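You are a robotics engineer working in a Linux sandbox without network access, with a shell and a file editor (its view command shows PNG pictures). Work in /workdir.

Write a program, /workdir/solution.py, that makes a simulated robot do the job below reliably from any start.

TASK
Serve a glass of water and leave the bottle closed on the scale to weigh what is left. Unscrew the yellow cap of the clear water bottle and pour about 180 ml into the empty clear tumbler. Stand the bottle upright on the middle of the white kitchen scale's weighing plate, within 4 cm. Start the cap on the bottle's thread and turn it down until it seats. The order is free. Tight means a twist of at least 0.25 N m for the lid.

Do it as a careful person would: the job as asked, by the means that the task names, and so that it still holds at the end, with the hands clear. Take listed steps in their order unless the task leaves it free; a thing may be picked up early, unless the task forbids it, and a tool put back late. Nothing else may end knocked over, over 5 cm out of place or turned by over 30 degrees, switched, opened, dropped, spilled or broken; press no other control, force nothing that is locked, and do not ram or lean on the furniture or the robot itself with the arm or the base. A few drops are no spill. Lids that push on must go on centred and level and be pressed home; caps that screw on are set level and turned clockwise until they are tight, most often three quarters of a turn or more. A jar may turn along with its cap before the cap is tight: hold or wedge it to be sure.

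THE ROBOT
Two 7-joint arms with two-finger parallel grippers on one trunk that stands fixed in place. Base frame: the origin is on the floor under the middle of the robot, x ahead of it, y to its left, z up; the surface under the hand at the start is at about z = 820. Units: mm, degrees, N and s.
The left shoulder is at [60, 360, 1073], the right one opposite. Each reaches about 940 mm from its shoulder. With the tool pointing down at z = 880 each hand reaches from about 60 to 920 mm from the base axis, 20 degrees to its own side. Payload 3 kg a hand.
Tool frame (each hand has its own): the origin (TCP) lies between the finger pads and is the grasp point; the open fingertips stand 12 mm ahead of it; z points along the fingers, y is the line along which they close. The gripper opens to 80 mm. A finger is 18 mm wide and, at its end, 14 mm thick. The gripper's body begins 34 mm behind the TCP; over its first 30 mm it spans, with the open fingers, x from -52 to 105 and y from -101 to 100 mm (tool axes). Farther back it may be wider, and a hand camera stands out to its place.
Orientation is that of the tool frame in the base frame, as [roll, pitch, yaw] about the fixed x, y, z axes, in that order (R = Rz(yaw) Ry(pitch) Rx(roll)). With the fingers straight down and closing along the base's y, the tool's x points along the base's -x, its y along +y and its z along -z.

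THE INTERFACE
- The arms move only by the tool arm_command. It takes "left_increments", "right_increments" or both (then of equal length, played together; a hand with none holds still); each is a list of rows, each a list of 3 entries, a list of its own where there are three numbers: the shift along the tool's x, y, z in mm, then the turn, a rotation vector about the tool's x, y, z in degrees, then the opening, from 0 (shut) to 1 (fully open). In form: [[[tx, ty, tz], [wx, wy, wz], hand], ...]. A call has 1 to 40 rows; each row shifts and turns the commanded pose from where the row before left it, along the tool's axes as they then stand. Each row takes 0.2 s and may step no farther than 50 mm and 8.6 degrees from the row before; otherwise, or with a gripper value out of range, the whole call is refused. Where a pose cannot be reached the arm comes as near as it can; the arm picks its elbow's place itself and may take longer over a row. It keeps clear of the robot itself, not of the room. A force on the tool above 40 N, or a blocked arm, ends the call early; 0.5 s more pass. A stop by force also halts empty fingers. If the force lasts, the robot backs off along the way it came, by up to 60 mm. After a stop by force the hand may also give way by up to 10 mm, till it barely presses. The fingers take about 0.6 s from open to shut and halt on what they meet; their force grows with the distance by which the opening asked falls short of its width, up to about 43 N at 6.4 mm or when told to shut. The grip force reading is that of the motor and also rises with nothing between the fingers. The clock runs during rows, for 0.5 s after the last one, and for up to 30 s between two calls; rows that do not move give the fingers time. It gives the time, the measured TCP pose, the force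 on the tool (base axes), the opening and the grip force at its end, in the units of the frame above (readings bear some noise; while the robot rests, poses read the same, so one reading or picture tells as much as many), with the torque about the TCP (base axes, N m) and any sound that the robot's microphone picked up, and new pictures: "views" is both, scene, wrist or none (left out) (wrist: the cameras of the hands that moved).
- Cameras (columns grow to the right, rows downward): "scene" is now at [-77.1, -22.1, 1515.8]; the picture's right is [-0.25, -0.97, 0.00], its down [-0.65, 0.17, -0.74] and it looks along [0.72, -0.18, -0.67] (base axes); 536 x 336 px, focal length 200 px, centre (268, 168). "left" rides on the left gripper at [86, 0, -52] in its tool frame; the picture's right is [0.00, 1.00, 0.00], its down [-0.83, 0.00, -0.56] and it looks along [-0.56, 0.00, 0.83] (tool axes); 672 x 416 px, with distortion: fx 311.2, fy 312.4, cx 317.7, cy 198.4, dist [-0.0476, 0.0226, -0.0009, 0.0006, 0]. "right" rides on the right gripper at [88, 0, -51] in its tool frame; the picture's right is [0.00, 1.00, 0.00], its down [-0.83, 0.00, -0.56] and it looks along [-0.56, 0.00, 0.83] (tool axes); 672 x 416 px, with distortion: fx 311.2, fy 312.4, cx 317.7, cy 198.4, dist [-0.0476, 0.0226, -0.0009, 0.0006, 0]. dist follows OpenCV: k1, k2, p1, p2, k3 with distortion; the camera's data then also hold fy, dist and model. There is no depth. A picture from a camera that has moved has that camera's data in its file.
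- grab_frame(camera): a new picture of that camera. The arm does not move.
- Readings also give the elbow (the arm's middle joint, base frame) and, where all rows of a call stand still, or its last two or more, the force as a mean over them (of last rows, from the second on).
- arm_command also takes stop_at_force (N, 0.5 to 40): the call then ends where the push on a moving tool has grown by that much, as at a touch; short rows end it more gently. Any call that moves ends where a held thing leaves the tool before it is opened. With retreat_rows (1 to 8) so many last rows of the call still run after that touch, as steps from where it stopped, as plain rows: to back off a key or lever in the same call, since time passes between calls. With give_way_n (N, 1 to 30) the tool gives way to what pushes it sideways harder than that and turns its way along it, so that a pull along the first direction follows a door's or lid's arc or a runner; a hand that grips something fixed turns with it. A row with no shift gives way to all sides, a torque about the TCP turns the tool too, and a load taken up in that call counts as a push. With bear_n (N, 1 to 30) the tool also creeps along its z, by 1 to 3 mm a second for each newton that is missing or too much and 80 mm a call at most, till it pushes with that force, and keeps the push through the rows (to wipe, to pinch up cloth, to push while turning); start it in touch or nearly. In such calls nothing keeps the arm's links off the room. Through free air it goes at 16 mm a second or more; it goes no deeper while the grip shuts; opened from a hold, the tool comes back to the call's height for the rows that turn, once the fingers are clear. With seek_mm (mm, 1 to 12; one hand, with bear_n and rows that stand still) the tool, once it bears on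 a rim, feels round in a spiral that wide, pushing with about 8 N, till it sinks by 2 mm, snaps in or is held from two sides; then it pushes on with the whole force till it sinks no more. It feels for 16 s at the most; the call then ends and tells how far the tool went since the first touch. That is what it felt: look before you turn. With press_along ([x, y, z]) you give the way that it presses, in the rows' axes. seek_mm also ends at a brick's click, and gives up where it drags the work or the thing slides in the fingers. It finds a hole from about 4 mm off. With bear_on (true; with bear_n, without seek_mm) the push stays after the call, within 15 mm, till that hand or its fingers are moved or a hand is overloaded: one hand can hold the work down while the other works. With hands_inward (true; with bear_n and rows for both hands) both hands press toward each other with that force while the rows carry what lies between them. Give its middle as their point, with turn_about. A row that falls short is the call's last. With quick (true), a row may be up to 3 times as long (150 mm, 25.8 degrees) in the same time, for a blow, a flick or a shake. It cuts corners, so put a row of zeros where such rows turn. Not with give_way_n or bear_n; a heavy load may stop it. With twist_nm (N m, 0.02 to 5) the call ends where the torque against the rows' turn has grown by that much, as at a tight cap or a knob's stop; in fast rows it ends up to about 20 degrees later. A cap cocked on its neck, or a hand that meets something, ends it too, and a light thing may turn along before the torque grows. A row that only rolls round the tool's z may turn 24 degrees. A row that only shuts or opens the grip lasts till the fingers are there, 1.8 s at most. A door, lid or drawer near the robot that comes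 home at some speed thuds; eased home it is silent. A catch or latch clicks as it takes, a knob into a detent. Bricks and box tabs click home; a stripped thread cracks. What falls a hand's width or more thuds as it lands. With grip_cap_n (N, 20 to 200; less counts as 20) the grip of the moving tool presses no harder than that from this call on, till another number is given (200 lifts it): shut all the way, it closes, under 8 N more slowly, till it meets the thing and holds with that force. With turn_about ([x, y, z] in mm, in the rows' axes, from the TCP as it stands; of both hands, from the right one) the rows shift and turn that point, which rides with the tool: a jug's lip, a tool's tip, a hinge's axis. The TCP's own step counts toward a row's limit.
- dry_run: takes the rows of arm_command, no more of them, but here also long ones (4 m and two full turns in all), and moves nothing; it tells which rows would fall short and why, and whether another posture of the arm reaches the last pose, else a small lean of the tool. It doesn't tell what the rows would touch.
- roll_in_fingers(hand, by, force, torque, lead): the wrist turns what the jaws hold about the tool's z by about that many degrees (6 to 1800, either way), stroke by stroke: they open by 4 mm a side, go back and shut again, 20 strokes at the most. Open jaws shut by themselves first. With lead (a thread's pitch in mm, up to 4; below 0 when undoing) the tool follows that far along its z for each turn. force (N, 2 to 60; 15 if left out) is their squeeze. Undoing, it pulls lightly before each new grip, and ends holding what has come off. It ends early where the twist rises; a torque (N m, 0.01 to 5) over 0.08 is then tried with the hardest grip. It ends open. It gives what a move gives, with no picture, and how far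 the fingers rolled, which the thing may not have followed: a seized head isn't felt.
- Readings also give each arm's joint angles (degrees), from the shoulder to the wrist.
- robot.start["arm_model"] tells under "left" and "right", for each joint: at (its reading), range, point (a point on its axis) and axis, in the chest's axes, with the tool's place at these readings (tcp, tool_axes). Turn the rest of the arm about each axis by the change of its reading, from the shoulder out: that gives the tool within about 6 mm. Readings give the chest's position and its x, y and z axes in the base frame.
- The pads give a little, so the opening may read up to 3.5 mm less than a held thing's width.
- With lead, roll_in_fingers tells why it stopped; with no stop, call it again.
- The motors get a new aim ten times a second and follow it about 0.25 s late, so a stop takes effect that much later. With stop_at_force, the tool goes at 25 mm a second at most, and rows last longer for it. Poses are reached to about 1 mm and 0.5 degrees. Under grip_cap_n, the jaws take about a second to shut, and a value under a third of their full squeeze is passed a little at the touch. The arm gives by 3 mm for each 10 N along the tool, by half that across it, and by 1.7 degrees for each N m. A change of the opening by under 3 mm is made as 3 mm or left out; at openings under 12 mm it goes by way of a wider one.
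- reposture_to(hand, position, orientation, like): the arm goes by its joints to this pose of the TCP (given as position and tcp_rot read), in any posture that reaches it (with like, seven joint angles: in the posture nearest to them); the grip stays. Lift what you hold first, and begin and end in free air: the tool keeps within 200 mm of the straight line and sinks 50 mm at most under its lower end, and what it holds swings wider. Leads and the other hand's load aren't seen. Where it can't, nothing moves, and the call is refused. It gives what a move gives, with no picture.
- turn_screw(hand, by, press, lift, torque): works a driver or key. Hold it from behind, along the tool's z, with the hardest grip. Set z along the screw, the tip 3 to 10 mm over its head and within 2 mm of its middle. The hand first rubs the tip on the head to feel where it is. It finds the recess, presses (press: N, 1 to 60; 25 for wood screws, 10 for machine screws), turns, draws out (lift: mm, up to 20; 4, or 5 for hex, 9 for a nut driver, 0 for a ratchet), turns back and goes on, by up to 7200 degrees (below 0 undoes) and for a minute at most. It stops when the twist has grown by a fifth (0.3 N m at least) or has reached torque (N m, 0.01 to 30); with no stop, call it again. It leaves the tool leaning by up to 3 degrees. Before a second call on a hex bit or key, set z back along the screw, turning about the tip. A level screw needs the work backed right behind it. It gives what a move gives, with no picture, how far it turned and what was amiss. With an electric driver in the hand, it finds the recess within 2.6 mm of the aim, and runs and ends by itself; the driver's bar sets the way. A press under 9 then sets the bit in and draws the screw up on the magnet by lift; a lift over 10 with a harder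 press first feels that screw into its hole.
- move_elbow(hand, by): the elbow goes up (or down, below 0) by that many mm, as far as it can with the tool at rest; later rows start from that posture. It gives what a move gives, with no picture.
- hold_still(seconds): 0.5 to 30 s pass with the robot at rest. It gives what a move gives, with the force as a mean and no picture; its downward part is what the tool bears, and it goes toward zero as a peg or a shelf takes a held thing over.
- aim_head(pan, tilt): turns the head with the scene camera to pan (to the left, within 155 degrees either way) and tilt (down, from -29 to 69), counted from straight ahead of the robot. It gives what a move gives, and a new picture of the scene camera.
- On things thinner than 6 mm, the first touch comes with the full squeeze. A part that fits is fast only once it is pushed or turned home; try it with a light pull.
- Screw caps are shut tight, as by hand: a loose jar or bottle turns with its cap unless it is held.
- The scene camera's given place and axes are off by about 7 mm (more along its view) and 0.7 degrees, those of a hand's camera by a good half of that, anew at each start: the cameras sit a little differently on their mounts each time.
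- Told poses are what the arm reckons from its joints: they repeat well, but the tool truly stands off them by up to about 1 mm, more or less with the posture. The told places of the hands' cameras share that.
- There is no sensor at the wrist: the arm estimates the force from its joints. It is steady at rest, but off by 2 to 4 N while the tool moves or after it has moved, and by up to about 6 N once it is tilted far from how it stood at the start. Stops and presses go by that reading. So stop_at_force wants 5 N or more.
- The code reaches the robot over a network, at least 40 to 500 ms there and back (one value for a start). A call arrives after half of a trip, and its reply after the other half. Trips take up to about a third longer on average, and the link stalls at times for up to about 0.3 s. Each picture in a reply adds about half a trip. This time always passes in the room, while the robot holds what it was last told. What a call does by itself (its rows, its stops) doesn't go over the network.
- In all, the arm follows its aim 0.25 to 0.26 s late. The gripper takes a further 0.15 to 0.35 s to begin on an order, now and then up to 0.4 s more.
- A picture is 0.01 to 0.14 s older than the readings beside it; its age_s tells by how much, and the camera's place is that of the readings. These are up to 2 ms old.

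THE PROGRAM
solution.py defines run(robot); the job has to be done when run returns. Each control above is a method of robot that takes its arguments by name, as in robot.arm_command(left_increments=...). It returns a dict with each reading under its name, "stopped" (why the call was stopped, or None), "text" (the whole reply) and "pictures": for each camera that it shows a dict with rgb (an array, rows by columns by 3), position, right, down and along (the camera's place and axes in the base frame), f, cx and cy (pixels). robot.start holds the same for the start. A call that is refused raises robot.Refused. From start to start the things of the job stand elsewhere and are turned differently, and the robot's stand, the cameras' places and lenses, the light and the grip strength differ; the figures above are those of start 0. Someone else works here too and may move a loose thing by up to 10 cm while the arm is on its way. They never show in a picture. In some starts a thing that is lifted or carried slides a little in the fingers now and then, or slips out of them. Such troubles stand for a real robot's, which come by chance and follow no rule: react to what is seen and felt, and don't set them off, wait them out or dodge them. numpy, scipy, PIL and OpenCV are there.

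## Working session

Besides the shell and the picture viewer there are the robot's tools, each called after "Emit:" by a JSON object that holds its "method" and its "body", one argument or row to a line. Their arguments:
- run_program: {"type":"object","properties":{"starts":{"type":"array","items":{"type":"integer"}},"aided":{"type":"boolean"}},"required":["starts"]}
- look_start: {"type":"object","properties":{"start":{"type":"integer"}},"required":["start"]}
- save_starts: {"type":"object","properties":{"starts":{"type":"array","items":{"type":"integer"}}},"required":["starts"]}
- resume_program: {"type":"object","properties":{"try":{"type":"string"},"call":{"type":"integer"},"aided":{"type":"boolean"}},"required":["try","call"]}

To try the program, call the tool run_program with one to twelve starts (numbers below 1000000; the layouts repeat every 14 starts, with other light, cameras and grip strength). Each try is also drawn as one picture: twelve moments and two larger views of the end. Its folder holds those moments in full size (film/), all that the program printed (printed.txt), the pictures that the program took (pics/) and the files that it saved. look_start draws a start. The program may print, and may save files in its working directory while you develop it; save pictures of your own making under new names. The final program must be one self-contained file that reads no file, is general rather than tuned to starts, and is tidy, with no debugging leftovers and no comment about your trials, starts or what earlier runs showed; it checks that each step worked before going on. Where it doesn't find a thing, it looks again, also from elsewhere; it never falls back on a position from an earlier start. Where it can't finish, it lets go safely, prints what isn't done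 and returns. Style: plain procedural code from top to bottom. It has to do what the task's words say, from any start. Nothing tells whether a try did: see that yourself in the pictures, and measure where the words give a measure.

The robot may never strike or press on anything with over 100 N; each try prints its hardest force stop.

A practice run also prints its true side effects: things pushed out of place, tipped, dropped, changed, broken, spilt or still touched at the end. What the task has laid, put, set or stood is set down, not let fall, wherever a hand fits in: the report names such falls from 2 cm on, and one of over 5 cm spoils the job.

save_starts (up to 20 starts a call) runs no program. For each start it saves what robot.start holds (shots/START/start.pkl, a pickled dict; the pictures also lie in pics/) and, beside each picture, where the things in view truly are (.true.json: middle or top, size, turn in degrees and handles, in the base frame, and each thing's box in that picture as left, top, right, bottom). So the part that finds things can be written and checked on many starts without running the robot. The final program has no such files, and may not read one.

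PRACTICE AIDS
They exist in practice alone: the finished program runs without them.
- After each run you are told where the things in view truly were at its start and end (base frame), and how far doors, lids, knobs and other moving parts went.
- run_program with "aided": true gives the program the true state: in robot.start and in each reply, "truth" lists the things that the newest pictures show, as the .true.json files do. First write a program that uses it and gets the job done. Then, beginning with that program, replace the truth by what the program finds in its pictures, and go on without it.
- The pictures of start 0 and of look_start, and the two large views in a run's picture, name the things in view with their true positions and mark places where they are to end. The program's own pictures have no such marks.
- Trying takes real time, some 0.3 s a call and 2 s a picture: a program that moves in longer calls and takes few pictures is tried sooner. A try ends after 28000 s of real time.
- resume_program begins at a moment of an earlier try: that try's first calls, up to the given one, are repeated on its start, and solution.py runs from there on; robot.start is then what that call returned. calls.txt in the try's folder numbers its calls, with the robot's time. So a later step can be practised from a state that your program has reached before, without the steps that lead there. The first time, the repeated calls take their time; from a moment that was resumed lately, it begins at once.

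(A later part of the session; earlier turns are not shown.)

Emit:
{"method": "run_program", "body": {
  "starts": [410200,410201,410202,410203,410204,410205,410206,410207,410208,410209,410210,410211]
}}

```text
start 410200: the program ran to its end; ended at 171 s after 160 calls; force stops 0; side effects: none; picture: runs/039_start410200/film.png
truly, at the start (base frame, mm): water bottle middle [799.0, 206.0, 926.0], turned -73.0 degrees; tumbler middle [826.0, 82.0, 866.0], turned 58.0 degrees; kitchen scale pan top [747.0, -180.0, 838.0], turned -90.0 degrees; kitchen scale tare button middle [643.0, -235.0, 839.0], slid to -0.0 (shut 0.0, open 2.0); lid middle [799.0, 206.0, 1030.0], turned -73.0 degrees; kitchen scale middle [729.0, -180.0, 829.0], turned -90.0 degrees; sponge middle [679.0, 320.0, 836.0]
truly, at the end (base frame, mm): water bottle middle [747.0, -189.0, 944.0], turned -88.0 degrees; tumbler middle [826.0, 82.0, 866.0], turned 58.0 degrees; kitchen scale pan top [747.0, -180.0, 838.0], turned -90.0 degrees; lid middle [747.0, -189.0, 1048.0], turned -55.0 degrees; kitchen scale tare button middle [643.0, -235.0, 839.0], slid to -0.0 (shut 0.0, open 2.0); kitchen scale middle [729.0, -180.0, 829.0], turned -90.0 degrees; top chest drawer middle [718.0, 100.0, 696.0], slid to 0.0 (shut 0.0, open 343.0)
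truly, parts that move: kitchen scale tare button slides from 0 (shut) to 2 (open) mm: -0 at the start, -0 to -0 on the way, -0 at the end; spray bottle trigger turns from 0 (shut) to 20 (open) degrees: -0 at the start, -0 to -0 on the way, -0 at the end; top chest drawer slides from 0 (shut) to 343 (open) mm: 0 at the start, 0 to 0 on the way, 0 at the end; second chest drawer slides from 0 (shut) to 343 (open) mm: 0 at the start, 0 to 0 on the way, 0 at the end
The glass holds 181 ml.
The closed bottle weighs 246 g.
Done.

start 410201: the program ran to its end; ended at 189 s after 151 calls; force stops 0; side effects: none; picture: runs/039_start410201/film.png
truly, at the start (base frame, mm): water bottle middle [821.0, 265.0, 926.0], turned -37.0 degrees; tumbler middle [885.0, 2.0, 866.0], turned -163.0 degrees; kitchen scale pan top [747.0, -230.0, 838.0], turned -90.0 degrees; lid middle [821.0, 265.0, 1030.0], turned -37.0 degrees; kitchen scale tare button middle [643.0, -285.0, 839.0], slid to -0.0 (shut 0.0, open 2.0); kitchen scale middle [729.0, -230.0, 829.0], turned -90.0 degrees; sponge middle [679.0, 270.0, 836.0]
truly, at the end (base frame, mm): water bottle middle [749.0, -227.0, 944.0], turned -90.0 degrees; tumbler middle [885.0, 2.0, 866.0], turned -163.0 degrees; kitchen scale pan top [747.0, -230.0, 838.0], turned -90.0 degrees; lid middle [749.0, -227.0, 1048.0], turned -58.0 degrees; kitchen scale tare button middle [643.0, -285.0, 839.0], slid to -0.0 (shut 0.0, open 2.0); kitchen scale middle [729.0, -230.0, 829.0], turned -90.0 degrees; top chest drawer middle [718.0, 50.0, 696.0], slid to 0.0 (shut 0.0, open 343.0)
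truly, parts that move: kitchen scale tare button slides from 0 (shut) to 2 (open) mm: -0 at the start, -0 to -0 on the way, -0 at the end; spray bottle trigger turns from 0 (shut) to 20 (open) degrees: -0 at the start, -0 to -0 on the way, -0 at the end; top chest drawer slides from 0 (shut) to 343 (open) mm: 0 at the start, 0 to 0 on the way, 0 at the end; second chest drawer slides from 0 (shut) to 343 (open) mm: 0 at the start, 0 to 0 on the way, 0 at the end
The glass holds 173 ml.
The closed bottle weighs 254 g.
Done.

start 410202: the program ran to its end; ended at 254 s after 159 calls; force stops 0; side effects: none; picture: runs/039_start410202/film.png
truly, at the start (base frame, mm): water bottle middle [756.0, 176.0, 926.0], turned 115.0 degrees; tumbler middle [798.0, 52.0, 866.0], turned 144.0 degrees; kitchen scale pan top [747.0, -180.0, 838.0], turned -90.0 degrees; kitchen scale tare button middle [643.0, -235.0, 839.0], slid to -0.0 (shut 0.0, open 2.0); kitchen scale middle [729.0, -180.0, 829.0], turned -90.0 degrees; lid middle [756.0, 176.0, 1030.0], turned 115.0 degrees
truly, at the end (base frame, mm): water bottle middle [745.0, -187.0, 944.0], turned 93.0 degrees; tumbler middle [798.0, 52.0, 866.0], turned 144.0 degrees; kitchen scale pan top [747.0, -180.0, 838.0], turned -90.0 degrees; lid middle [745.0, -187.0, 1048.0], turned 122.0 degrees; kitchen scale tare button middle [643.0, -235.0, 839.0], slid to -0.0 (shut 0.0, open 2.0); kitchen scale middle [729.0, -180.0, 829.0], turned -90.0 degrees; top chest drawer middle [718.0, 100.0, 696.0], slid to 0.0 (shut 0.0, open 343.0)
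truly, parts that move: kitchen scale tare button slides from 0 (shut) to 2 (open) mm: -0 at the start, -0 to -0 on the way, -0 at the end; spray bottle trigger turns from 0 (shut) to 20 (open) degrees: -0 at the start, -0 to -0 on the way, -0 at the end; top chest drawer slides from 0 (shut) to 343 (open) mm: 0 at the start, 0 to 0 on the way, 0 at the end; second chest drawer slides from 0 (shut) to 343 (open) mm: 0 at the start, 0 to 0 on the way, 0 at the end
The glass holds 185 ml.
The closed bottle weighs 242 g.
Done.

start 410203: the program ran to its end; ended at 189 s after 163 calls; force stops 0; side effects: none; picture: runs/039_start410203/film.png
truly, at the start (base frame, mm): water bottle middle [749.0, 194.0, 926.0], turned 120.0 degrees; tumbler middle [804.0, -12.0, 866.0], turned -111.0 degrees; kitchen scale pan top [747.0, -180.0, 838.0], turned -90.0 degrees; kitchen scale tare button middle [643.0, -235.0, 839.0], slid to -0.0 (shut 0.0, open 2.0); lid middle [749.0, 194.0, 1030.0], turned 120.0 degrees; kitchen scale middle [729.0, -180.0, 829.0], turned -90.0 degrees; sponge middle [679.0, 320.0, 836.0]; spray bottle trigger middle [868.0, 471.0, 1045.0], turned to -0.0 degrees (shut 0.0, open 20.0)
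truly, at the end (base frame, mm): water bottle middle [743.0, -184.0, 944.0], turned 92.0 degrees; tumbler middle [804.0, -12.0, 866.0], turned -111.0 degrees; kitchen scale pan top [747.0, -180.0, 838.0], turned -90.0 degrees; lid middle [743.0, -184.0, 1048.0], turned 116.0 degrees; kitchen scale tare button middle [643.0, -235.0, 839.0], slid to -0.0 (shut 0.0, open 2.0); kitchen scale middle [729.0, -180.0, 829.0], turned -90.0 degrees; top chest drawer middle [718.0, 100.0, 696.0], slid to 0.0 (shut 0.0, open 343.0)
truly, parts that move: kitchen scale tare button slides from 0 (shut) to 2 (open) mm: -0 at the start, -0 to -0 on the way, -0 at the end; spray bottle trigger turns from 0 (shut) to 20 (open) degrees: -0 at the start, -0 to -0 on the way, -0 at the end; top chest drawer slides from 0 (shut) to 343 (open) mm: 0 at the start, 0 to 0 on the way, 0 at the end; second chest drawer slides from 0 (shut) to 343 (open) mm: 0 at the start, 0 to 0 on the way, 0 at the end
The bottle slipped out of the fingers; looking for it.
The glass holds 179 ml.
The closed bottle weighs 248 g.
Done.

start 410204: the program ran to its end; ended at 209 s after 150 calls; force stops 0; side effects: none; picture: runs/039_start410204/film.png
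truly, at the start (base frame, mm): water bottle middle [716.0, 173.0, 926.0], turned -29.0 degrees; tumbler middle [735.0, 40.0, 866.0], turned -167.0 degrees; kitchen scale pan top [747.0, -180.0, 838.0], turned -90.0 degrees; lid middle [716.0, 173.0, 1030.0], turned -29.0 degrees; kitchen scale tare button middle [643.0, -235.0, 839.0], slid to -0.0 (shut 0.0, open 2.0); kitchen scale middle [729.0, -180.0, 829.0], turned -90.0 degrees
truly, at the end (base frame, mm): water bottle middle [755.0, -177.0, 944.0], turned -45.0 degrees; tumbler middle [735.0, 40.0, 866.0], turned -167.0 degrees; kitchen scale pan top [747.0, -180.0, 838.0], turned -90.0 degrees; lid middle [755.0, -177.0, 1048.0], turned -13.0 degrees; kitchen scale tare button middle [643.0, -235.0, 839.0], slid to -0.0 (shut 0.0, open 2.0); kitchen scale middle [729.0, -180.0, 829.0], turned -90.0 degrees; top chest drawer middle [718.0, 100.0, 696.0], slid to 0.0 (shut 0.0, open 343.0)
truly, parts that move: kitchen scale tare button slides from 0 (shut) to 2 (open) mm: -0 at the start, -0 to -0 on the way, -0 at the end; spray bottle trigger turns from 0 (shut) to 20 (open) degrees: -0 at the start, -0 to -0 on the way, -0 at the end; top chest drawer slides from 0 (shut) to 343 (open) mm: 0 at the start, 0 to 0 on the way, 0 at the end; second chest drawer slides from 0 (shut) to 343 (open) mm: 0 at the start, 0 to 0 on the way, 0 at the end
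The glass holds 187 ml.
The closed bottle weighs 240 g.
Done.

start 410205: the program ran to its end; ended at 173 s after 148 calls; force stops 0; side effects: none; picture: runs/039_start410205/film.png
truly, at the start (base frame, mm): water bottle middle [706.0, 152.0, 926.0], turned 69.0 degrees; tumbler middle [837.0, 129.0, 866.0], turned -110.0 degrees; kitchen scale pan top [747.0, -130.0, 838.0], turned -90.0 degrees; lid middle [706.0, 152.0, 1030.0], turned 69.0 degrees; kitchen scale tare button middle [643.0, -185.0, 839.0], slid to -0.0 (shut 0.0, open 2.0); kitchen scale middle [729.0, -130.0, 829.0], turned -90.0 degrees
truly, at the end (base frame, mm): water bottle middle [755.0, -126.0, 944.0], turned 44.0 degrees; tumbler middle [837.0, 129.0, 866.0], turned -110.0 degrees; kitchen scale pan top [747.0, -130.0, 838.0], turned -90.0 degrees; lid middle [755.0, -126.0, 1048.0], turned 88.0 degrees; kitchen scale tare button middle [643.0, -185.0, 839.0], slid to -0.0 (shut 0.0, open 2.0); kitchen scale middle [729.0, -130.0, 829.0], turned -90.0 degrees; top chest drawer middle [718.0, 150.0, 696.0], slid to 0.0 (shut 0.0, open 343.0)
truly, parts that move: kitchen scale tare button slides from 0 (shut) to 2 (open) mm: -0 at the start, -0 to -0 on the way, -0 at the end; top chest drawer slides from 0 (shut) to 343 (open) mm: 0 at the start, 0 to 0 on the way, 0 at the end; spray bottle trigger turns from 0 (shut) to 20 (open) degrees: -0 at the start, -0 to -0 on the way, -0 at the end; second chest drawer slides from 0 (shut) to 343 (open) mm: 0 at the start, 0 to 0 on the way, 0 at the end
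The glass holds 176 ml.
The closed bottle weighs 251 g.
Done.

start 410206: the program ran to its end; ended at 191 s after 151 calls; force stops 0; side effects: none; picture: runs/039_start410206/film.png
truly, at the start (base frame, mm): water bottle middle [654.0, 185.0, 926.0], turned -79.0 degrees; tumbler middle [786.0, 119.0, 866.0], turned 108.0 degrees; kitchen scale pan top [747.0, -180.0, 838.0], turned -90.0 degrees; lid middle [654.0, 185.0, 1030.0], turned -79.0 degrees; kitchen scale tare button middle [643.0, -235.0, 839.0], slid to -0.0 (shut 0.0, open 2.0); kitchen scale middle [729.0, -180.0, 829.0], turned -90.0 degrees; sponge middle [679.0, 320.0, 836.0]
truly, at the end (base frame, mm): water bottle middle [748.0, -175.0, 944.0], turned -108.0 degrees; tumbler middle [786.0, 119.0, 866.0], turned 108.0 degrees; kitchen scale pan top [747.0, -180.0, 838.0], turned -90.0 degrees; lid middle [748.0, -175.0, 1048.0], turned -63.0 degrees; kitchen scale tare button middle [643.0, -235.0, 839.0], slid to -0.0 (shut 0.0, open 2.0); kitchen scale middle [729.0, -180.0, 829.0], turned -90.0 degrees; top chest drawer middle [718.0, 100.0, 696.0], slid to 0.0 (shut 0.0, open 343.0)
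truly, parts that move: kitchen scale tare button slides from 0 (shut) to 2 (open) mm: -0 at the start, -0 to -0 on the way, -0 at the end; spray bottle trigger turns from 0 (shut) to 20 (open) degrees: -0 at the start, -0 to -0 on the way, -0 at the end; top chest drawer slides from 0 (shut) to 343 (open) mm: 0 at the start, 0 to 0 on the way, 0 at the end; second chest drawer slides from 0 (shut) to 343 (open) mm: 0 at the start, 0 to 0 on the way, 0 at the end
The glass holds 184 ml.
The closed bottle weighs 243 g.
Done.

start 410207: the program ran to its end; ended at 187 s after 156 calls; force stops 0; side effects: none; picture: runs/039_start410207/film.png
truly, at the start (base frame, mm): water bottle middle [808.0, 229.0, 926.0], turned -37.0 degrees; tumbler middle [942.0, 31.0, 866.0], turned -143.0 degrees; kitchen scale pan top [747.0, -180.0, 838.0], turned -90.0 degrees; lid middle [808.0, 229.0, 1030.0], turned -37.0 degrees; kitchen scale tare button middle [643.0, -235.0, 839.0], slid to -0.0 (shut 0.0, open 2.0); kitchen scale middle [729.0, -180.0, 829.0], turned -90.0 degrees; sponge middle [679.0, 320.0, 836.0]
truly, at the end (base frame, mm): water bottle middle [740.0, -192.0, 944.0], turned -71.0 degrees; tumbler middle [942.0, 31.0, 866.0], turned -143.0 degrees; kitchen scale pan top [747.0, -180.0, 838.0], turned -90.0 degrees; lid middle [740.0, -192.0, 1048.0], turned -36.0 degrees; kitchen scale tare button middle [643.0, -235.0, 839.0], slid to -0.0 (shut 0.0, open 2.0); kitchen scale middle [729.0, -180.0, 829.0], turned -90.0 degrees; top chest drawer middle [718.0, 100.0, 696.0], slid to 0.0 (shut 0.0, open 343.0)
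truly, parts that move: kitchen scale tare button slides from 0 (shut) to 2 (open) mm: -0 at the start, -0 to -0 on the way, -0 at the end; spray bottle trigger turns from 0 (shut) to 20 (open) degrees: -0 at the start, -0 to -0 on the way, -0 at the end; top chest drawer slides from 0 (shut) to 343 (open) mm: 0 at the start, 0 to 0 on the way, 0 at the end; second chest drawer slides from 0 (shut) to 343 (open) mm: 0 at the start, 0 to 0 on the way, 0 at the end
The glass holds 179 ml.
The closed bottle weighs 248 g.
Done.

start 410208: the program ran to its end; ended at 174 s after 147 calls; force stops 0; side effects: none; picture: runs/039_start410208/film.png
truly, at the start (base frame, mm): water bottle middle [789.0, 122.0, 926.0], turned 20.0 degrees; tumbler middle [648.0, -13.0, 866.0], turned -97.0 degrees; kitchen scale pan top [747.0, -180.0, 838.0], turned -90.0 degrees; lid middle [789.0, 122.0, 1030.0], turned 20.0 degrees; spray bottle trigger middle [868.0, 471.0, 1045.0], turned to -0.0 degrees (shut 0.0, open 20.0); kitchen scale tare button middle [643.0, -235.0, 839.0], slid to -0.0 (shut 0.0, open 2.0); sponge middle [679.0, 320.0, 836.0]; kitchen scale middle [729.0, -180.0, 829.0], turned -90.0 degrees; spray bottle middle [849.0, 440.0, 955.0], turned -120.0 degrees
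truly, at the end (base frame, mm): water bottle middle [749.0, -176.0, 944.0], turned 8.0 degrees; tumbler middle [648.0, -13.0, 866.0], turned -97.0 degrees; kitchen scale pan top [747.0, -180.0, 838.0], turned -90.0 degrees; kitchen scale tare button middle [643.0, -235.0, 839.0], slid to -0.0 (shut 0.0, open 2.0); lid middle [749.0, -176.0, 1048.0], turned 43.0 degrees; kitchen scale middle [729.0, -180.0, 829.0], turned -90.0 degrees; top chest drawer middle [718.0, 100.0, 696.0], slid to 0.0 (shut 0.0, open 343.0)
truly, parts that move: spray bottle trigger turns from 0 (shut) to 20 (open) degrees: -0 at the start, -0 to -0 on the way, -0 at the end; kitchen scale tare button slides from 0 (shut) to 2 (open) mm: -0 at the start, -0 to -0 on the way, -0 at the end; top chest drawer slides from 0 (shut) to 343 (open) mm: 0 at the start, 0 to 0 on the way, 0 at the end; second chest drawer slides from 0 (shut) to 343 (open) mm: 0 at the start, 0 to 0 on the way, 0 at the end
The glass holds 171 ml.
The closed bottle weighs 256 g.
Done.

start 410209: the program ran to its end; ended at 218 s after 150 calls; force stops 0; side effects: none; picture: runs/039_start410209/film.png
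truly, at the start (base frame, mm): water bottle middle [826.0, 205.0, 926.0], turned -38.0 degrees; tumbler middle [781.0, 84.0, 866.0], turned 174.0 degrees; kitchen scale pan top [747.0, -180.0, 838.0], turned -90.0 degrees; lid middle [826.0, 205.0, 1030.0], turned -38.0 degrees; kitchen scale tare button middle [643.0, -235.0, 839.0], slid to -0.0 (shut 0.0, open 2.0); kitchen scale middle [729.0, -180.0, 829.0], turned -90.0 degrees; spray bottle trigger middle [868.0, 471.0, 1045.0], turned to -0.0 degrees (shut 0.0, open 20.0); sponge middle [679.0, 320.0, 836.0]
truly, at the end (base frame, mm): water bottle middle [755.0, -174.0, 944.0], turned -79.0 degrees; tumbler middle [781.0, 84.0, 866.0], turned 174.0 degrees; kitchen scale pan top [747.0, -180.0, 838.0], turned -90.0 degrees; lid middle [755.0, -174.0, 1048.0], turned -41.0 degrees; kitchen scale tare button middle [643.0, -235.0, 839.0], slid to -0.0 (shut 0.0, open 2.0); kitchen scale middle [729.0, -180.0, 829.0], turned -90.0 degrees; top chest drawer middle [718.0, 100.0, 696.0], slid to 0.0 (shut 0.0, open 343.0)
truly, parts that move: kitchen scale tare button slides from 0 (shut) to 2 (open) mm: -0 at the start, -0 to -0 on the way, -0 at the end; spray bottle trigger turns from 0 (shut) to 20 (open) degrees: -0 at the start, -0 to -0 on the way, -0 at the end; top chest drawer slides from 0 (shut) to 343 (open) mm: 0 at the start, 0 to 0 on the way, 0 at the end; second chest drawer slides from 0 (shut) to 343 (open) mm: 0 at the start, 0 to 0 on the way, 0 at the end
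The glass holds 187 ml.
The closed bottle weighs 240 g.
Done.

start 410210: the program ran to its end; ended at 176 s after 162 calls; force stops 0; side effects: none; picture: runs/039_start410210/film.png
truly, at the start (base frame, mm): water bottle middle [761.0, 98.0, 926.0], turned -132.0 degrees; tumbler middle [826.0, -34.0, 866.0], turned -178.0 degrees; kitchen scale pan top [747.0, -180.0, 838.0], turned -90.0 degrees; lid middle [761.0, 98.0, 1030.0], turned -132.0 degrees; sponge middle [679.0, 320.0, 836.0]; kitchen scale tare button middle [643.0, -235.0, 839.0], slid to -0.0 (shut 0.0, open 2.0); spray bottle middle [849.0, 440.0, 955.0], turned -120.0 degrees
truly, at the end (base frame, mm): water bottle middle [751.0, -182.0, 944.0], turned -147.0 degrees; tumbler middle [826.0, -34.0, 866.0], turned -178.0 degrees; kitchen scale pan top [747.0, -180.0, 838.0], turned -90.0 degrees; kitchen scale tare button middle [643.0, -235.0, 839.0], slid to -0.0 (shut 0.0, open 2.0); lid middle [751.0, -182.0, 1048.0], turned -113.0 degrees; kitchen scale middle [729.0, -180.0, 829.0], turned -90.0 degrees; top chest drawer middle [718.0, 100.0, 696.0], slid to 0.0 (shut 0.0, open 343.0)
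truly, parts that move: kitchen scale tare button slides from 0 (shut) to 2 (open) mm: -0 at the start, -0 to -0 on the way, -0 at the end; spray bottle trigger turns from 0 (shut) to 20 (open) degrees: -0 at the start, -0 to -0 on the way, -0 at the end; top chest drawer slides from 0 (shut) to 343 (open) mm: 0 at the start, 0 to 0 on the way, 0 at the end; second chest drawer slides from 0 (shut) to 343 (open) mm: 0 at the start, 0 to 0 on the way, 0 at the end
The bottle slipped out of the fingers; looking for it.
The glass holds 180 ml.
The closed bottle weighs 247 g.
Done.

start 410211: the program ran to its end; ended at 238 s after 204 calls; force stops 0; side effects: none; picture: runs/039_start410211/film.png
truly, at the start (base frame, mm): water bottle middle [678.0, 178.0, 926.0], turned 90.0 degrees; tumbler middle [865.0, 21.0, 866.0], turned -113.0 degrees; kitchen scale pan top [747.0, -130.0, 838.0], turned -90.0 degrees; lid middle [678.0, 178.0, 1030.0], turned 90.0 degrees; sponge middle [679.0, 370.0, 836.0]; kitchen scale tare button middle [643.0, -185.0, 839.0], slid to -0.0 (shut 0.0, open 2.0); spray bottle middle [849.0, 490.0, 955.0], turned -120.0 degrees
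truly, at the end (base frame, mm): water bottle middle [747.0, -128.0, 944.0], turned 66.0 degrees; tumbler middle [865.0, 21.0, 866.0], turned -113.0 degrees; kitchen scale pan top [747.0, -130.0, 838.0], turned -90.0 degrees; lid middle [747.0, -128.0, 1048.0], turned 96.0 degrees; kitchen scale tare button middle [643.0, -185.0, 839.0], slid to -0.0 (shut 0.0, open 2.0); kitchen scale middle [729.0, -130.0, 829.0], turned -90.0 degrees; top chest drawer middle [718.0, 150.0, 696.0], slid to 0.0 (shut 0.0, open 343.0)
truly, parts that move: kitchen scale tare button slides from 0 (shut) to 2 (open) mm: -0 at the start, -0 to -0 on the way, -0 at the end; top chest drawer slides from 0 (shut) to 343 (open) mm: 0 at the start, 0 to 0 on the way, 0 at the end; spray bottle trigger turns from 0 (shut) to 20 (open) degrees: -0 at the start, -0 to -0 on the way, -0 at the end; second chest drawer slides from 0 (shut) to 343 (open) mm: 0 at the start, 0 to 0 on the way, 0 at the end
The glass holds 190 ml.
The closed bottle weighs 237 g.
Done.
```

Emit:
{"method": "run_program", "body": {
  "starts": [620012,620013,620014,620015,620016,620017,620018,620019,620020,620021,620022,620023]
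}}

```text
start 620012: the program ran to its end; ended at 193 s after 146 calls; force stops 0; side effects: none; picture: runs/040_start620012/film.png
truly, at the start (base frame, mm): water bottle middle [789.0, 122.0, 926.0], turned 20.0 degrees; tumbler middle [648.0, -13.0, 866.0], turned -97.0 degrees; kitchen scale pan top [747.0, -180.0, 838.0], turned -90.0 degrees; lid middle [789.0, 122.0, 1030.0], turned 20.0 degrees; sponge middle [679.0, 320.0, 836.0]; kitchen scale tare button middle [643.0, -235.0, 839.0], slid to -0.0 (shut 0.0, open 2.0); kitchen scale middle [729.0, -180.0, 829.0], turned -90.0 degrees
truly, at the end (base frame, mm): water bottle middle [747.0, -177.0, 944.0], turned -12.0 degrees; tumbler middle [648.0, -13.0, 866.0], turned -97.0 degrees; kitchen scale pan top [747.0, -180.0, 838.0], turned -90.0 degrees; kitchen scale tare button middle [643.0, -235.0, 839.0], slid to -0.0 (shut 0.0, open 2.0); lid middle [747.0, -177.0, 1048.0], turned 42.0 degrees; kitchen scale middle [729.0, -180.0, 829.0], turned -90.0 degrees; top chest drawer middle [718.0, 100.0, 696.0], slid to 0.0 (shut 0.0, open 343.0)
truly, parts that move: kitchen scale tare button slides from 0 (shut) to 2 (open) mm: -0 at the start, -0 to -0 on the way, -0 at the end; spray bottle trigger turns from 0 (shut) to 20 (open) degrees: -0 at the start, -0 to -0 on the way, -0 at the end; top chest drawer slides from 0 (shut) to 343 (open) mm: 0 at the start, 0 to 0 on the way, 0 at the end; second chest drawer slides from 0 (shut) to 343 (open) mm: 0 at the start, 0 to 0 on the way, 0 at the end
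The glass holds 181 ml.
The closed bottle weighs 247 g.
Done.

start 620013: the program ran to its end; ended at 186 s after 149 calls; force stops 0; side effects: none; picture: runs/040_start620013/film.png
truly, at the start (base frame, mm): water bottle middle [826.0, 205.0, 926.0], turned -38.0 degrees; tumbler middle [781.0, 84.0, 866.0], turned 174.0 degrees; kitchen scale pan top [747.0, -180.0, 838.0], turned -90.0 degrees; kitchen scale tare button middle [643.0, -235.0, 839.0], slid to -0.0 (shut 0.0, open 2.0); spray bottle trigger middle [868.0, 471.0, 1045.0], turned to -0.0 degrees (shut 0.0, open 20.0); lid middle [826.0, 205.0, 1030.0], turned -38.0 degrees; kitchen scale middle [729.0, -180.0, 829.0], turned -90.0 degrees; sponge middle [679.0, 320.0, 836.0]; spray bottle middle [849.0, 440.0, 955.0], turned -120.0 degrees
truly, at the end (base frame, mm): water bottle middle [748.0, -183.0, 944.0], turned -57.0 degrees; tumbler middle [781.0, 84.0, 866.0], turned 174.0 degrees; kitchen scale pan top [747.0, -180.0, 838.0], turned -90.0 degrees; lid middle [748.0, -183.0, 1048.0], turned -34.0 degrees; kitchen scale tare button middle [643.0, -235.0, 839.0], slid to -0.0 (shut 0.0, open 2.0); kitchen scale middle [729.0, -180.0, 829.0], turned -90.0 degrees; top chest drawer middle [718.0, 100.0, 696.0], slid to 0.0 (shut 0.0, open 343.0)
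truly, parts that move: kitchen scale tare button slides from 0 (shut) to 2 (open) mm: -0 at the start, -0 to -0 on the way, -0 at the end; spray bottle trigger turns from 0 (shut) to 20 (open) degrees: -0 at the start, -0 to -0 on the way, -0 at the end; top chest drawer slides from 0 (shut) to 343 (open) mm: 0 at the start, 0 to 0 on the way, 0 at the end; second chest drawer slides from 0 (shut) to 343 (open) mm: 0 at the start, 0 to 0 on the way, 0 at the end
The glass holds 179 ml.
The closed bottle weighs 248 g.
Done.

start 620014: the program ran to its end; ended at 172 s after 149 calls; force stops 0; side effects: none; picture: runs/040_start620014/film.png
truly, at the start (base frame, mm): water bottle middle [761.0, 98.0, 926.0], turned -132.0 degrees; tumbler middle [826.0, -34.0, 866.0], turned -178.0 degrees; kitchen scale pan top [747.0, -180.0, 838.0], turned -90.0 degrees; lid middle [761.0, 98.0, 1030.0], turned -132.0 degrees; kitchen scale tare button middle [643.0, -235.0, 839.0], slid to -0.0 (shut 0.0, open 2.0); kitchen scale middle [729.0, -180.0, 829.0], turned -90.0 degrees; sponge middle [679.0, 320.0, 836.0]; spray bottle trigger middle [868.0, 471.0, 1045.0], turned to -0.0 degrees (shut 0.0, open 20.0)
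truly, at the end (base frame, mm): water bottle middle [749.0, -177.0, 944.0], turned -147.0 degrees; tumbler middle [826.0, -34.0, 866.0], turned -178.0 degrees; kitchen scale pan top [747.0, -180.0, 838.0], turned -90.0 degrees; lid middle [749.0, -177.0, 1048.0], turned -109.0 degrees; kitchen scale tare button middle [643.0, -235.0, 839.0], slid to -0.0 (shut 0.0, open 2.0); kitchen scale middle [729.0, -180.0, 829.0], turned -90.0 degrees; top chest drawer middle [718.0, 100.0, 696.0], slid to 0.0 (shut 0.0, open 343.0)
truly, parts that move: kitchen scale tare button slides from 0 (shut) to 2 (open) mm: -0 at the start, -0 to -0 on the way, -0 at the end; spray bottle trigger turns from 0 (shut) to 20 (open) degrees: -0 at the start, -0 to -0 on the way, -0 at the end; top chest drawer slides from 0 (shut) to 343 (open) mm: 0 at the start, 0 to 0 on the way, 0 at the end; second chest drawer slides from 0 (shut) to 343 (open) mm: 0 at the start, 0 to 0 on the way, 0 at the end
The glass holds 181 ml.
The closed bottle weighs 246 g.
Done.

start 620015: the program ran to its end; ended at 167 s after 146 calls; force stops 0; side effects: none; picture: runs/040_start620015/film.png
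truly, at the start (base frame, mm): water bottle middle [678.0, 178.0, 926.0], turned 90.0 degrees; tumbler middle [865.0, 21.0, 866.0], turned -113.0 degrees; kitchen scale pan top [747.0, -130.0, 838.0], turned -90.0 degrees; lid middle [678.0, 178.0, 1030.0], turned 90.0 degrees; kitchen scale tare button middle [643.0, -185.0, 839.0], slid to -0.0 (shut 0.0, open 2.0); kitchen scale middle [729.0, -130.0, 829.0], turned -90.0 degrees; sponge middle [679.0, 370.0, 836.0]
truly, at the end (base frame, mm): water bottle middle [748.0, -135.0, 944.0], turned 67.0 degrees; tumbler middle [865.0, 21.0, 866.0], turned -113.0 degrees; kitchen scale pan top [747.0, -130.0, 838.0], turned -90.0 degrees; kitchen scale tare button middle [643.0, -185.0, 839.0], slid to -0.0 (shut 0.0, open 2.0); lid middle [748.0, -135.0, 1048.0], turned 98.0 degrees; kitchen scale middle [729.0, -130.0, 829.0], turned -90.0 degrees; top chest drawer middle [718.0, 150.0, 696.0], slid to 0.0 (shut 0.0, open 343.0)
truly, parts that move: kitchen scale tare button slides from 0 (shut) to 2 (open) mm: -0 at the start, -0 to -0 on the way, -0 at the end; top chest drawer slides from 0 (shut) to 343 (open) mm: 0 at the start, 0 to 0 on the way, 0 at the end; spray bottle trigger turns from 0 (shut) to 20 (open) degrees: -0 at the start, -0 to -0 on the way, -0 at the end; second chest drawer slides from 0 (shut) to 343 (open) mm: 0 at the start, 0 to 0 on the way, 0 at the end
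The glass holds 171 ml.
The closed bottle weighs 256 g.
Done.

start 620016: the program ran to its end; ended at 178 s after 147 calls; force stops 0; side effects: none; picture: runs/040_start620016/film.png
truly, at the start (base frame, mm): water bottle middle [767.0, 211.0, 926.0], turned 175.0 degrees; tumbler middle [607.0, 199.0, 866.0], turned 29.0 degrees; kitchen scale pan top [747.0, -180.0, 838.0], turned -90.0 degrees; lid middle [767.0, 211.0, 1030.0], turned 175.0 degrees; spray bottle trigger middle [868.0, 471.0, 1045.0], turned to -0.0 degrees (shut 0.0, open 20.0); sponge middle [679.0, 320.0, 836.0]; kitchen scale tare button middle [643.0, -235.0, 839.0], slid to -0.0 (shut 0.0, open 2.0); spray bottle middle [849.0, 440.0, 955.0], turned -120.0 degrees; kitchen scale middle [729.0, -180.0, 829.0], turned -90.0 degrees
truly, at the end (base frame, mm): water bottle middle [749.0, -180.0, 944.0], turned 153.0 degrees; tumbler middle [607.0, 199.0, 866.0], turned 29.0 degrees; kitchen scale pan top [747.0, -180.0, 838.0], turned -90.0 degrees; lid middle [749.0, -179.0, 1048.0], turned -160.0 degrees; kitchen scale tare button middle [643.0, -235.0, 839.0], slid to -0.0 (shut 0.0, open 2.0); kitchen scale middle [729.0, -180.0, 829.0], turned -90.0 degrees; top chest drawer middle [718.0, 100.0, 696.0], slid to 0.0 (shut 0.0, open 343.0)
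truly, parts that move: spray bottle trigger turns from 0 (shut) to 20 (open) degrees: -0 at the start, -0 to -0 on the way, -0 at the end; kitchen scale tare button slides from 0 (shut) to 2 (open) mm: -0 at the start, -0 to -0 on the way, -0 at the end; top chest drawer slides from 0 (shut) to 343 (open) mm: 0 at the start, 0 to 0 on the way, 0 at the end
The glass holds 180 ml.
The closed bottle weighs 247 g.
Done.

start 620017: the program ran to its end; ended at 225 s after 152 calls; force stops 0; side effects: none; picture: runs/040_start620017/film.png
truly, at the start (base frame, mm): water bottle middle [770.0, 82.0, 926.0], turned -169.0 degrees; tumbler middle [823.0, 190.0, 866.0], turned 113.0 degrees; kitchen scale pan top [747.0, -230.0, 838.0], turned -90.0 degrees; lid middle [770.0, 82.0, 1030.0], turned -169.0 degrees; sponge middle [679.0, 270.0, 836.0]; spray bottle trigger middle [867.0, 421.0, 1045.0], turned to -0.0 degrees (shut 0.0, open 20.0)
truly, at the end (base frame, mm): water bottle middle [759.0, -230.0, 944.0], turned 179.0 degrees; tumbler middle [823.0, 190.0, 866.0], turned 113.0 degrees; kitchen scale pan top [747.0, -230.0, 838.0], turned -90.0 degrees; lid middle [759.0, -230.0, 1048.0], turned -142.0 degrees; kitchen scale tare button middle [643.0, -285.0, 839.0], slid to -0.0 (shut 0.0, open 2.0); kitchen scale middle [729.0, -230.0, 829.0], turned -90.0 degrees; top chest drawer middle [718.0, 50.0, 696.0], slid to 0.0 (shut 0.0, open 343.0)
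truly, parts that move: spray bottle trigger turns from 0 (shut) to 20 (open) degrees: -0 at the start, -0 to -0 on the way, -0 at the end; top chest drawer slides from 0 (shut) to 343 (open) mm: 0 at the start, 0 to 0 on the way, 0 at the end; second chest drawer slides from 0 (shut) to 343 (open) mm: 0 at the start, 0 to 0 on the way, 0 at the end; kitchen scale tare button slides from 0 (shut) to 2 (open) mm: -0 at the start, -0 to -0 on the way, -0 at the end
The glass holds 177 ml.
The closed bottle weighs 250 g.
Done.

start 620018: the program ran to its end; ended at 231 s after 157 calls; force stops 0; side effects: none; picture: runs/040_start620018/film.png
truly, at the start (base frame, mm): water bottle middle [799.0, 206.0, 926.0], turned -73.0 degrees; tumbler middle [826.0, 82.0, 866.0], turned 58.0 degrees; kitchen scale pan top [747.0, -180.0, 838.0], turned -90.0 degrees; lid middle [799.0, 206.0, 1030.0], turned -73.0 degrees; spray bottle trigger middle [868.0, 471.0, 1045.0], turned to -0.0 degrees (shut 0.0, open 20.0); kitchen scale tare button middle [643.0, -235.0, 839.0], slid to -0.0 (shut 0.0, open 2.0); sponge middle [679.0, 320.0, 836.0]; spray bottle middle [849.0, 440.0, 955.0], turned -120.0 degrees; kitchen scale middle [729.0, -180.0, 829.0], turned -90.0 degrees
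truly, at the end (base frame, mm): water bottle middle [747.0, -185.0, 944.0], turned -88.0 degrees; tumbler middle [826.0, 82.0, 866.0], turned 58.0 degrees; kitchen scale pan top [747.0, -180.0, 838.0], turned -90.0 degrees; lid middle [747.0, -185.0, 1048.0], turned -57.0 degrees; kitchen scale tare button middle [643.0, -235.0, 839.0], slid to -0.0 (shut 0.0, open 2.0); kitchen scale middle [729.0, -180.0, 829.0], turned -90.0 degrees; top chest drawer middle [718.0, 100.0, 696.0], slid to 0.0 (shut 0.0, open 343.0)
truly, parts that move: spray bottle trigger turns from 0 (shut) to 20 (open) degrees: -0 at the start, -0 to -0 on the way, -0 at the end; kitchen scale tare button slides from 0 (shut) to 2 (open) mm: -0 at the start, -0 to -0 on the way, -0 at the end; top chest drawer slides from 0 (shut) to 343 (open) mm: 0 at the start, 0 to 0 on the way, 0 at the end; second chest drawer slides from 0 (shut) to 343 (open) mm: 0 at the start, 0 to 0 on the way, 0 at the end
The glass holds 182 ml.
The closed bottle weighs 245 g.
Done.

start 620019: the program ran to its end; ended at 198 s after 152 calls; force stops 0; side effects: none; picture: runs/040_start620019/film.png
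truly, at the start (base frame, mm): water bottle middle [821.0, 265.0, 926.0], turned -37.0 degrees; tumbler middle [885.0, 2.0, 866.0], turned -163.0 degrees; kitchen scale pan top [747.0, -230.0, 838.0], turned -90.0 degrees; kitchen scale middle [729.0, -230.0, 829.0], turned -90.0 degrees; kitchen scale tare button middle [643.0, -285.0, 839.0], slid to -0.0 (shut 0.0, open 2.0); lid middle [821.0, 265.0, 1030.0], turned -37.0 degrees
truly, at the end (base frame, mm): water bottle middle [746.0, -229.0, 944.0], turned -89.0 degrees; tumbler middle [885.0, 2.0, 866.0], turned -163.0 degrees; kitchen scale pan top [747.0, -230.0, 838.0], turned -90.0 degrees; lid middle [746.0, -229.0, 1048.0], turned -58.0 degrees; kitchen scale tare button middle [643.0, -285.0, 839.0], slid to -0.0 (shut 0.0, open 2.0); kitchen scale middle [729.0, -230.0, 829.0], turned -90.0 degrees; top chest drawer middle [718.0, 50.0, 696.0], slid to 0.0 (shut 0.0, open 343.0)
truly, parts that move: kitchen scale tare button slides from 0 (shut) to 2 (open) mm: -0 at the start, -0 to -0 on the way, -0 at the end; spray bottle trigger turns from 0 (shut) to 20 (open) degrees: -0 at the start, -0 to -0 on the way, -0 at the end; top chest drawer slides from 0 (shut) to 343 (open) mm: 0 at the start, 0 to 0 on the way, 0 at the end; second chest drawer slides from 0 (shut) to 343 (open) mm: 0 at the start, 0 to 0 on the way, 0 at the end
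The glass holds 178 ml.
The closed bottle weighs 249 g.
Done.

start 620020: the program ran to its end; ended at 225 s after 152 calls; force stops 0; side effects: none; picture: runs/040_start620020/film.png
truly, at the start (base frame, mm): water bottle middle [756.0, 176.0, 926.0], turned 115.0 degrees; tumbler middle [798.0, 52.0, 866.0], turned 144.0 degrees; kitchen scale pan top [747.0, -180.0, 838.0], turned -90.0 degrees; lid middle [756.0, 176.0, 1030.0], turned 115.0 degrees; kitchen scale tare button middle [643.0, -235.0, 839.0], slid to -0.0 (shut 0.0, open 2.0); kitchen scale middle [729.0, -180.0, 829.0], turned -90.0 degrees
truly, at the end (base frame, mm): water bottle middle [747.0, -178.0, 944.0], turned 97.0 degrees; tumbler middle [798.0, 52.0, 866.0], turned 144.0 degrees; kitchen scale pan top [747.0, -180.0, 838.0], turned -90.0 degrees; lid middle [747.0, -178.0, 1048.0], turned 130.0 degrees; kitchen scale tare button middle [643.0, -235.0, 839.0], slid to -0.0 (shut 0.0, open 2.0); kitchen scale middle [729.0, -180.0, 829.0], turned -90.0 degrees; top chest drawer middle [718.0, 100.0, 696.0], slid to 0.0 (shut 0.0, open 343.0)
truly, parts that move: kitchen scale tare button slides from 0 (shut) to 2 (open) mm: -0 at the start, -0 to -0 on the way, -0 at the end; spray bottle trigger turns from 0 (shut) to 20 (open) degrees: -0 at the start, -0 to -0 on the way, -0 at the end; top chest drawer slides from 0 (shut) to 343 (open) mm: 0 at the start, 0 to 0 on the way, 0 at the end; second chest drawer slides from 0 (shut) to 343 (open) mm: 0 at the start, 0 to 0 on the way, 0 at the end
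The glass holds 183 ml.
The closed bottle weighs 244 g.
Done.

start 620021: the program ran to its end; ended at 219 s after 183 calls; force stops 0; side effects: none; picture: runs/040_start620021/film.png
truly, at the start (base frame, mm): water bottle middle [749.0, 194.0, 926.0], turned 120.0 degrees; tumbler middle [804.0, -12.0, 866.0], turned -111.0 degrees; kitchen scale pan top [747.0, -180.0, 838.0], turned -90.0 degrees; lid middle [749.0, 194.0, 1030.0], turned 120.0 degrees; spray bottle trigger middle [868.0, 471.0, 1045.0], turned to -0.0 degrees (shut 0.0, open 20.0); sponge middle [679.0, 320.0, 836.0]; spray bottle middle [849.0, 440.0, 955.0], turned -120.0 degrees; kitchen scale tare button middle [643.0, -235.0, 839.0], slid to -0.0 (shut 0.0, open 2.0)
truly, at the end (base frame, mm): water bottle middle [749.0, -173.0, 944.0], turned 94.0 degrees; tumbler middle [804.0, -12.0, 866.0], turned -111.0 degrees; kitchen scale pan top [747.0, -180.0, 838.0], turned -90.0 degrees; lid middle [749.0, -173.0, 1048.0], turned 120.0 degrees; kitchen scale tare button middle [643.0, -235.0, 839.0], slid to -0.0 (shut 0.0, open 2.0); kitchen scale middle [729.0, -180.0, 829.0], turned -90.0 degrees; top chest drawer middle [718.0, 100.0, 696.0], slid to 0.0 (shut 0.0, open 343.0)
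truly, parts that move: spray bottle trigger turns from 0 (shut) to 20 (open) degrees: -0 at the start, -0 to -0 on the way, -0 at the end; kitchen scale tare button slides from 0 (shut) to 2 (open) mm: -0 at the start, -0 to -0 on the way, -0 at the end; top chest drawer slides from 0 (shut) to 343 (open) mm: 0 at the start, 0 to 0 on the way, 0 at the end; second chest drawer slides from 0 (shut) to 343 (open) mm: 0 at the start, 0 to 0 on the way, 0 at the end
The bottle slipped out of the fingers; looking for it.
The bottle slipped out of the fingers; looking for it.
The glass holds 173 ml.
The closed bottle weighs 254 g.
Done.

start 620022: the program ran to its end; ended at 193 s after 148 calls; force stops 0; side effects: none; picture: runs/040_start620022/film.png
truly, at the start (base frame, mm): water bottle middle [716.0, 173.0, 926.0], turned -29.0 degrees; tumbler middle [735.0, 40.0, 866.0], turned -167.0 degrees; kitchen scale pan top [747.0, -180.0, 838.0], turned -90.0 degrees; lid middle [716.0, 173.0, 1030.0], turned -29.0 degrees; kitchen scale tare button middle [643.0, -235.0, 839.0], slid to -0.0 (shut 0.0, open 2.0); kitchen scale middle [729.0, -180.0, 829.0], turned -90.0 degrees; sponge middle [679.0, 320.0, 836.0]
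truly, at the end (base frame, mm): water bottle middle [748.0, -188.0, 944.0], turned -44.0 degrees; tumbler middle [735.0, 40.0, 866.0], turned -167.0 degrees; kitchen scale pan top [747.0, -180.0, 838.0], turned -90.0 degrees; kitchen scale tare button middle [643.0, -235.0, 839.0], slid to -0.0 (shut 0.0, open 2.0); lid middle [748.0, -188.0, 1048.0], turned -10.0 degrees; kitchen scale middle [729.0, -180.0, 829.0], turned -90.0 degrees; top chest drawer middle [718.0, 100.0, 696.0], slid to 0.0 (shut 0.0, open 343.0)
truly, parts that move: kitchen scale tare button slides from 0 (shut) to 2 (open) mm: -0 at the start, -0 to -0 on the way, -0 at the end; spray bottle trigger turns from 0 (shut) to 20 (open) degrees: -0 at the start, -0 to -0 on the way, -0 at the end; top chest drawer slides from 0 (shut) to 343 (open) mm: 0 at the start, 0 to 0 on the way, 0 at the end; second chest drawer slides from 0 (shut) to 343 (open) mm: 0 at the start, 0 to 0 on the way, 0 at the end
The glass holds 177 ml.
The closed bottle weighs 250 g.
Done.

start 620023: the program ran to its end; ended at 188 s after 148 calls; force stops 0; side effects: none; picture: runs/040_start620023/film.png
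truly, at the start (base frame, mm): water bottle middle [706.0, 152.0, 926.0], turned 69.0 degrees; tumbler middle [837.0, 129.0, 866.0], turned -110.0 degrees; kitchen scale pan top [747.0, -130.0, 838.0], turned -90.0 degrees; lid middle [706.0, 152.0, 1030.0], turned 69.0 degrees; kitchen scale tare button middle [643.0, -185.0, 839.0], slid to -0.0 (shut 0.0, open 2.0); kitchen scale middle [729.0, -130.0, 829.0], turned -90.0 degrees; sponge middle [679.0, 370.0, 836.0]; spray bottle trigger middle [868.0, 521.0, 1045.0], turned to -0.0 degrees (shut 0.0, open 20.0)
truly, at the end (base frame, mm): water bottle middle [747.0, -132.0, 944.0], turned 50.0 degrees; tumbler middle [837.0, 129.0, 866.0], turned -110.0 degrees; kitchen scale pan top [747.0, -130.0, 838.0], turned -90.0 degrees; kitchen scale tare button middle [643.0, -185.0, 839.0], slid to -0.0 (shut 0.0, open 2.0); lid middle [747.0, -132.0, 1048.0], turned 80.0 degrees; kitchen scale middle [729.0, -130.0, 829.0], turned -90.0 degrees; top chest drawer middle [718.0, 150.0, 696.0], slid to 0.0 (shut 0.0, open 343.0)
truly, parts that move: kitchen scale tare button slides from 0 (shut) to 2 (open) mm: -0 at the start, -0 to -0 on the way, -0 at the end; spray bottle trigger turns from 0 (shut) to 20 (open) degrees: -0 at the start, -0 to -0 on the way, -0 at the end; top chest drawer slides from 0 (shut) to 343 (open) mm: 0 at the start, 0 to 0 on the way, 0 at the end; second chest drawer slides from 0 (shut) to 343 (open) mm: 0 at the start, 0 to 0 on the way, 0 at the end
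The glass holds 181 ml.
The closed bottle weighs 246 g.
Done.
```

```bash
cd /workdir; cmp solution.py dev/final_v2.py && cmp solution.py runs/040_start620023/solution.py && echo same; python - <<'EOF'
import glob, cv2, numpy as np
t = []
for d in sorted(glob.glob('runs/040_*')):
    im = cv2.imread(d + '/film.png')[600:, 640:]
    im = cv2.resize(np.clip(im * 1.5, 0, 255).astype(np.uint8), (480, 300), interpolation=cv2.INTER_AREA)
    cv2.putText(im, d[-6:], (4, 292), 0, 0.6, (0, 0, 255), 2); t.append(im)
cv2.imwrite('dev/ends.png', np.vstack([np.hstack(t[k:k + 3]) for k in range(0, 12, 3)]))
EOF
for r in 039_start410203 039_start410210 040_start620021; do echo == $r; head -104 runs/$r/calls.txt | awk '{printf "%s:%s ", $1, substr($4,1,1)}'; echo; done; grep -c . solution.py; grep -n -i "debug\|truth\|open(" solution.py
```

```text
same
== 039_start410203
1:a 2:r 3:g 4:g 5:d 6:a 7:g 8:g 9:a 10:g 11:g 12:a 13:a 14:a 15:a 16:a 17:a 18:a 19:d 20:a 21:g 22:g 23:a 24:g 25:g 26:a 27:a 28:a 29:a 30:a 31:d 32:d 33:a 34:g 35:d 36:a 37:g 38:d 39:a 40:d 41:g 42:a 43:a 44:a 45:a 46:d 47:a 48:g 49:a 50:a 51:d 52:g 53:g 54:g 55:d 56:a 57:g 58:g 59:a 60:g 61:a 62:a 63:a 64:a 65:g 66:a 67:g 68:a 69:a 70:a 71:a 72:a 73:a 74:a 75:a 76:g 77:a 78:g 79:a 80:a 81:d 82:a 83:a 84:a 85:d 86:a 87:g 88:d 89:a 90:d 91:d 92:a 93:g 94:d 95:a 96:g 97:a 98:d 99:g 100:a 101:a 102:a 103:a 104:a 
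== 039_start410210
1:a 2:r 3:g 4:g 5:d 6:a 7:g 8:g 9:a 10:g 11:a 12:a 13:a 14:a 15:a 16:a 17:a 18:d 19:a 20:g 21:g 22:a 23:g 24:a 25:a 26:a 27:a 28:a 29:d 30:a 31:g 32:d 33:a 34:g 35:d 36:a 37:d 38:g 39:a 40:a 41:a 42:a 43:d 44:a 45:g 46:a 47:a 48:d 49:g 50:g 51:g 52:d 53:a 54:g 55:g 56:a 57:g 58:a 59:a 60:a 61:a 62:g 63:a 64:g 65:a 66:a 67:a 68:a 69:a 70:a 71:a 72:a 73:g 74:a 75:g 76:a 77:a 78:d 79:a 80:a 81:a 82:d 83:a 84:g 85:d 86:a 87:d 88:d 89:a 90:g 91:d 92:d 93:a 94:g 95:a 96:d 97:d 98:g 99:a 100:a 101:a 102:a 103:a 104:a 
== 040_start620021
1:a 2:r 3:g 4:g 5:d 6:a 7:g 8:g 9:a 10:g 11:g 12:a 13:a 14:a 15:a 16:a 17:a 18:a 19:d 20:a 21:g 22:g 23:a 24:g 25:g 26:a 27:a 28:a 29:a 30:a 31:a 32:a 33:d 34:a 35:g 36:g 37:a 38:d 39:a 40:g 41:g 42:a 43:g 44:g 45:a 46:a 47:a 48:a 49:a 50:d 51:d 52:a 53:g 54:d 55:a 56:g 57:d 58:a 59:d 60:g 61:a 62:a 63:a 64:a 65:d 66:a 67:g 68:a 69:a 70:d 71:g 72:g 73:g 74:d 75:a 76:g 77:g 78:a 79:g 80:a 81:a 82:a 83:a 84:g 85:a 86:g 87:a 88:a 89:a 90:a 91:a 92:a 93:a 94:a 95:g 96:a 97:g 98:a 99:a 100:d 101:a 102:a 103:a 104:d 
798
```

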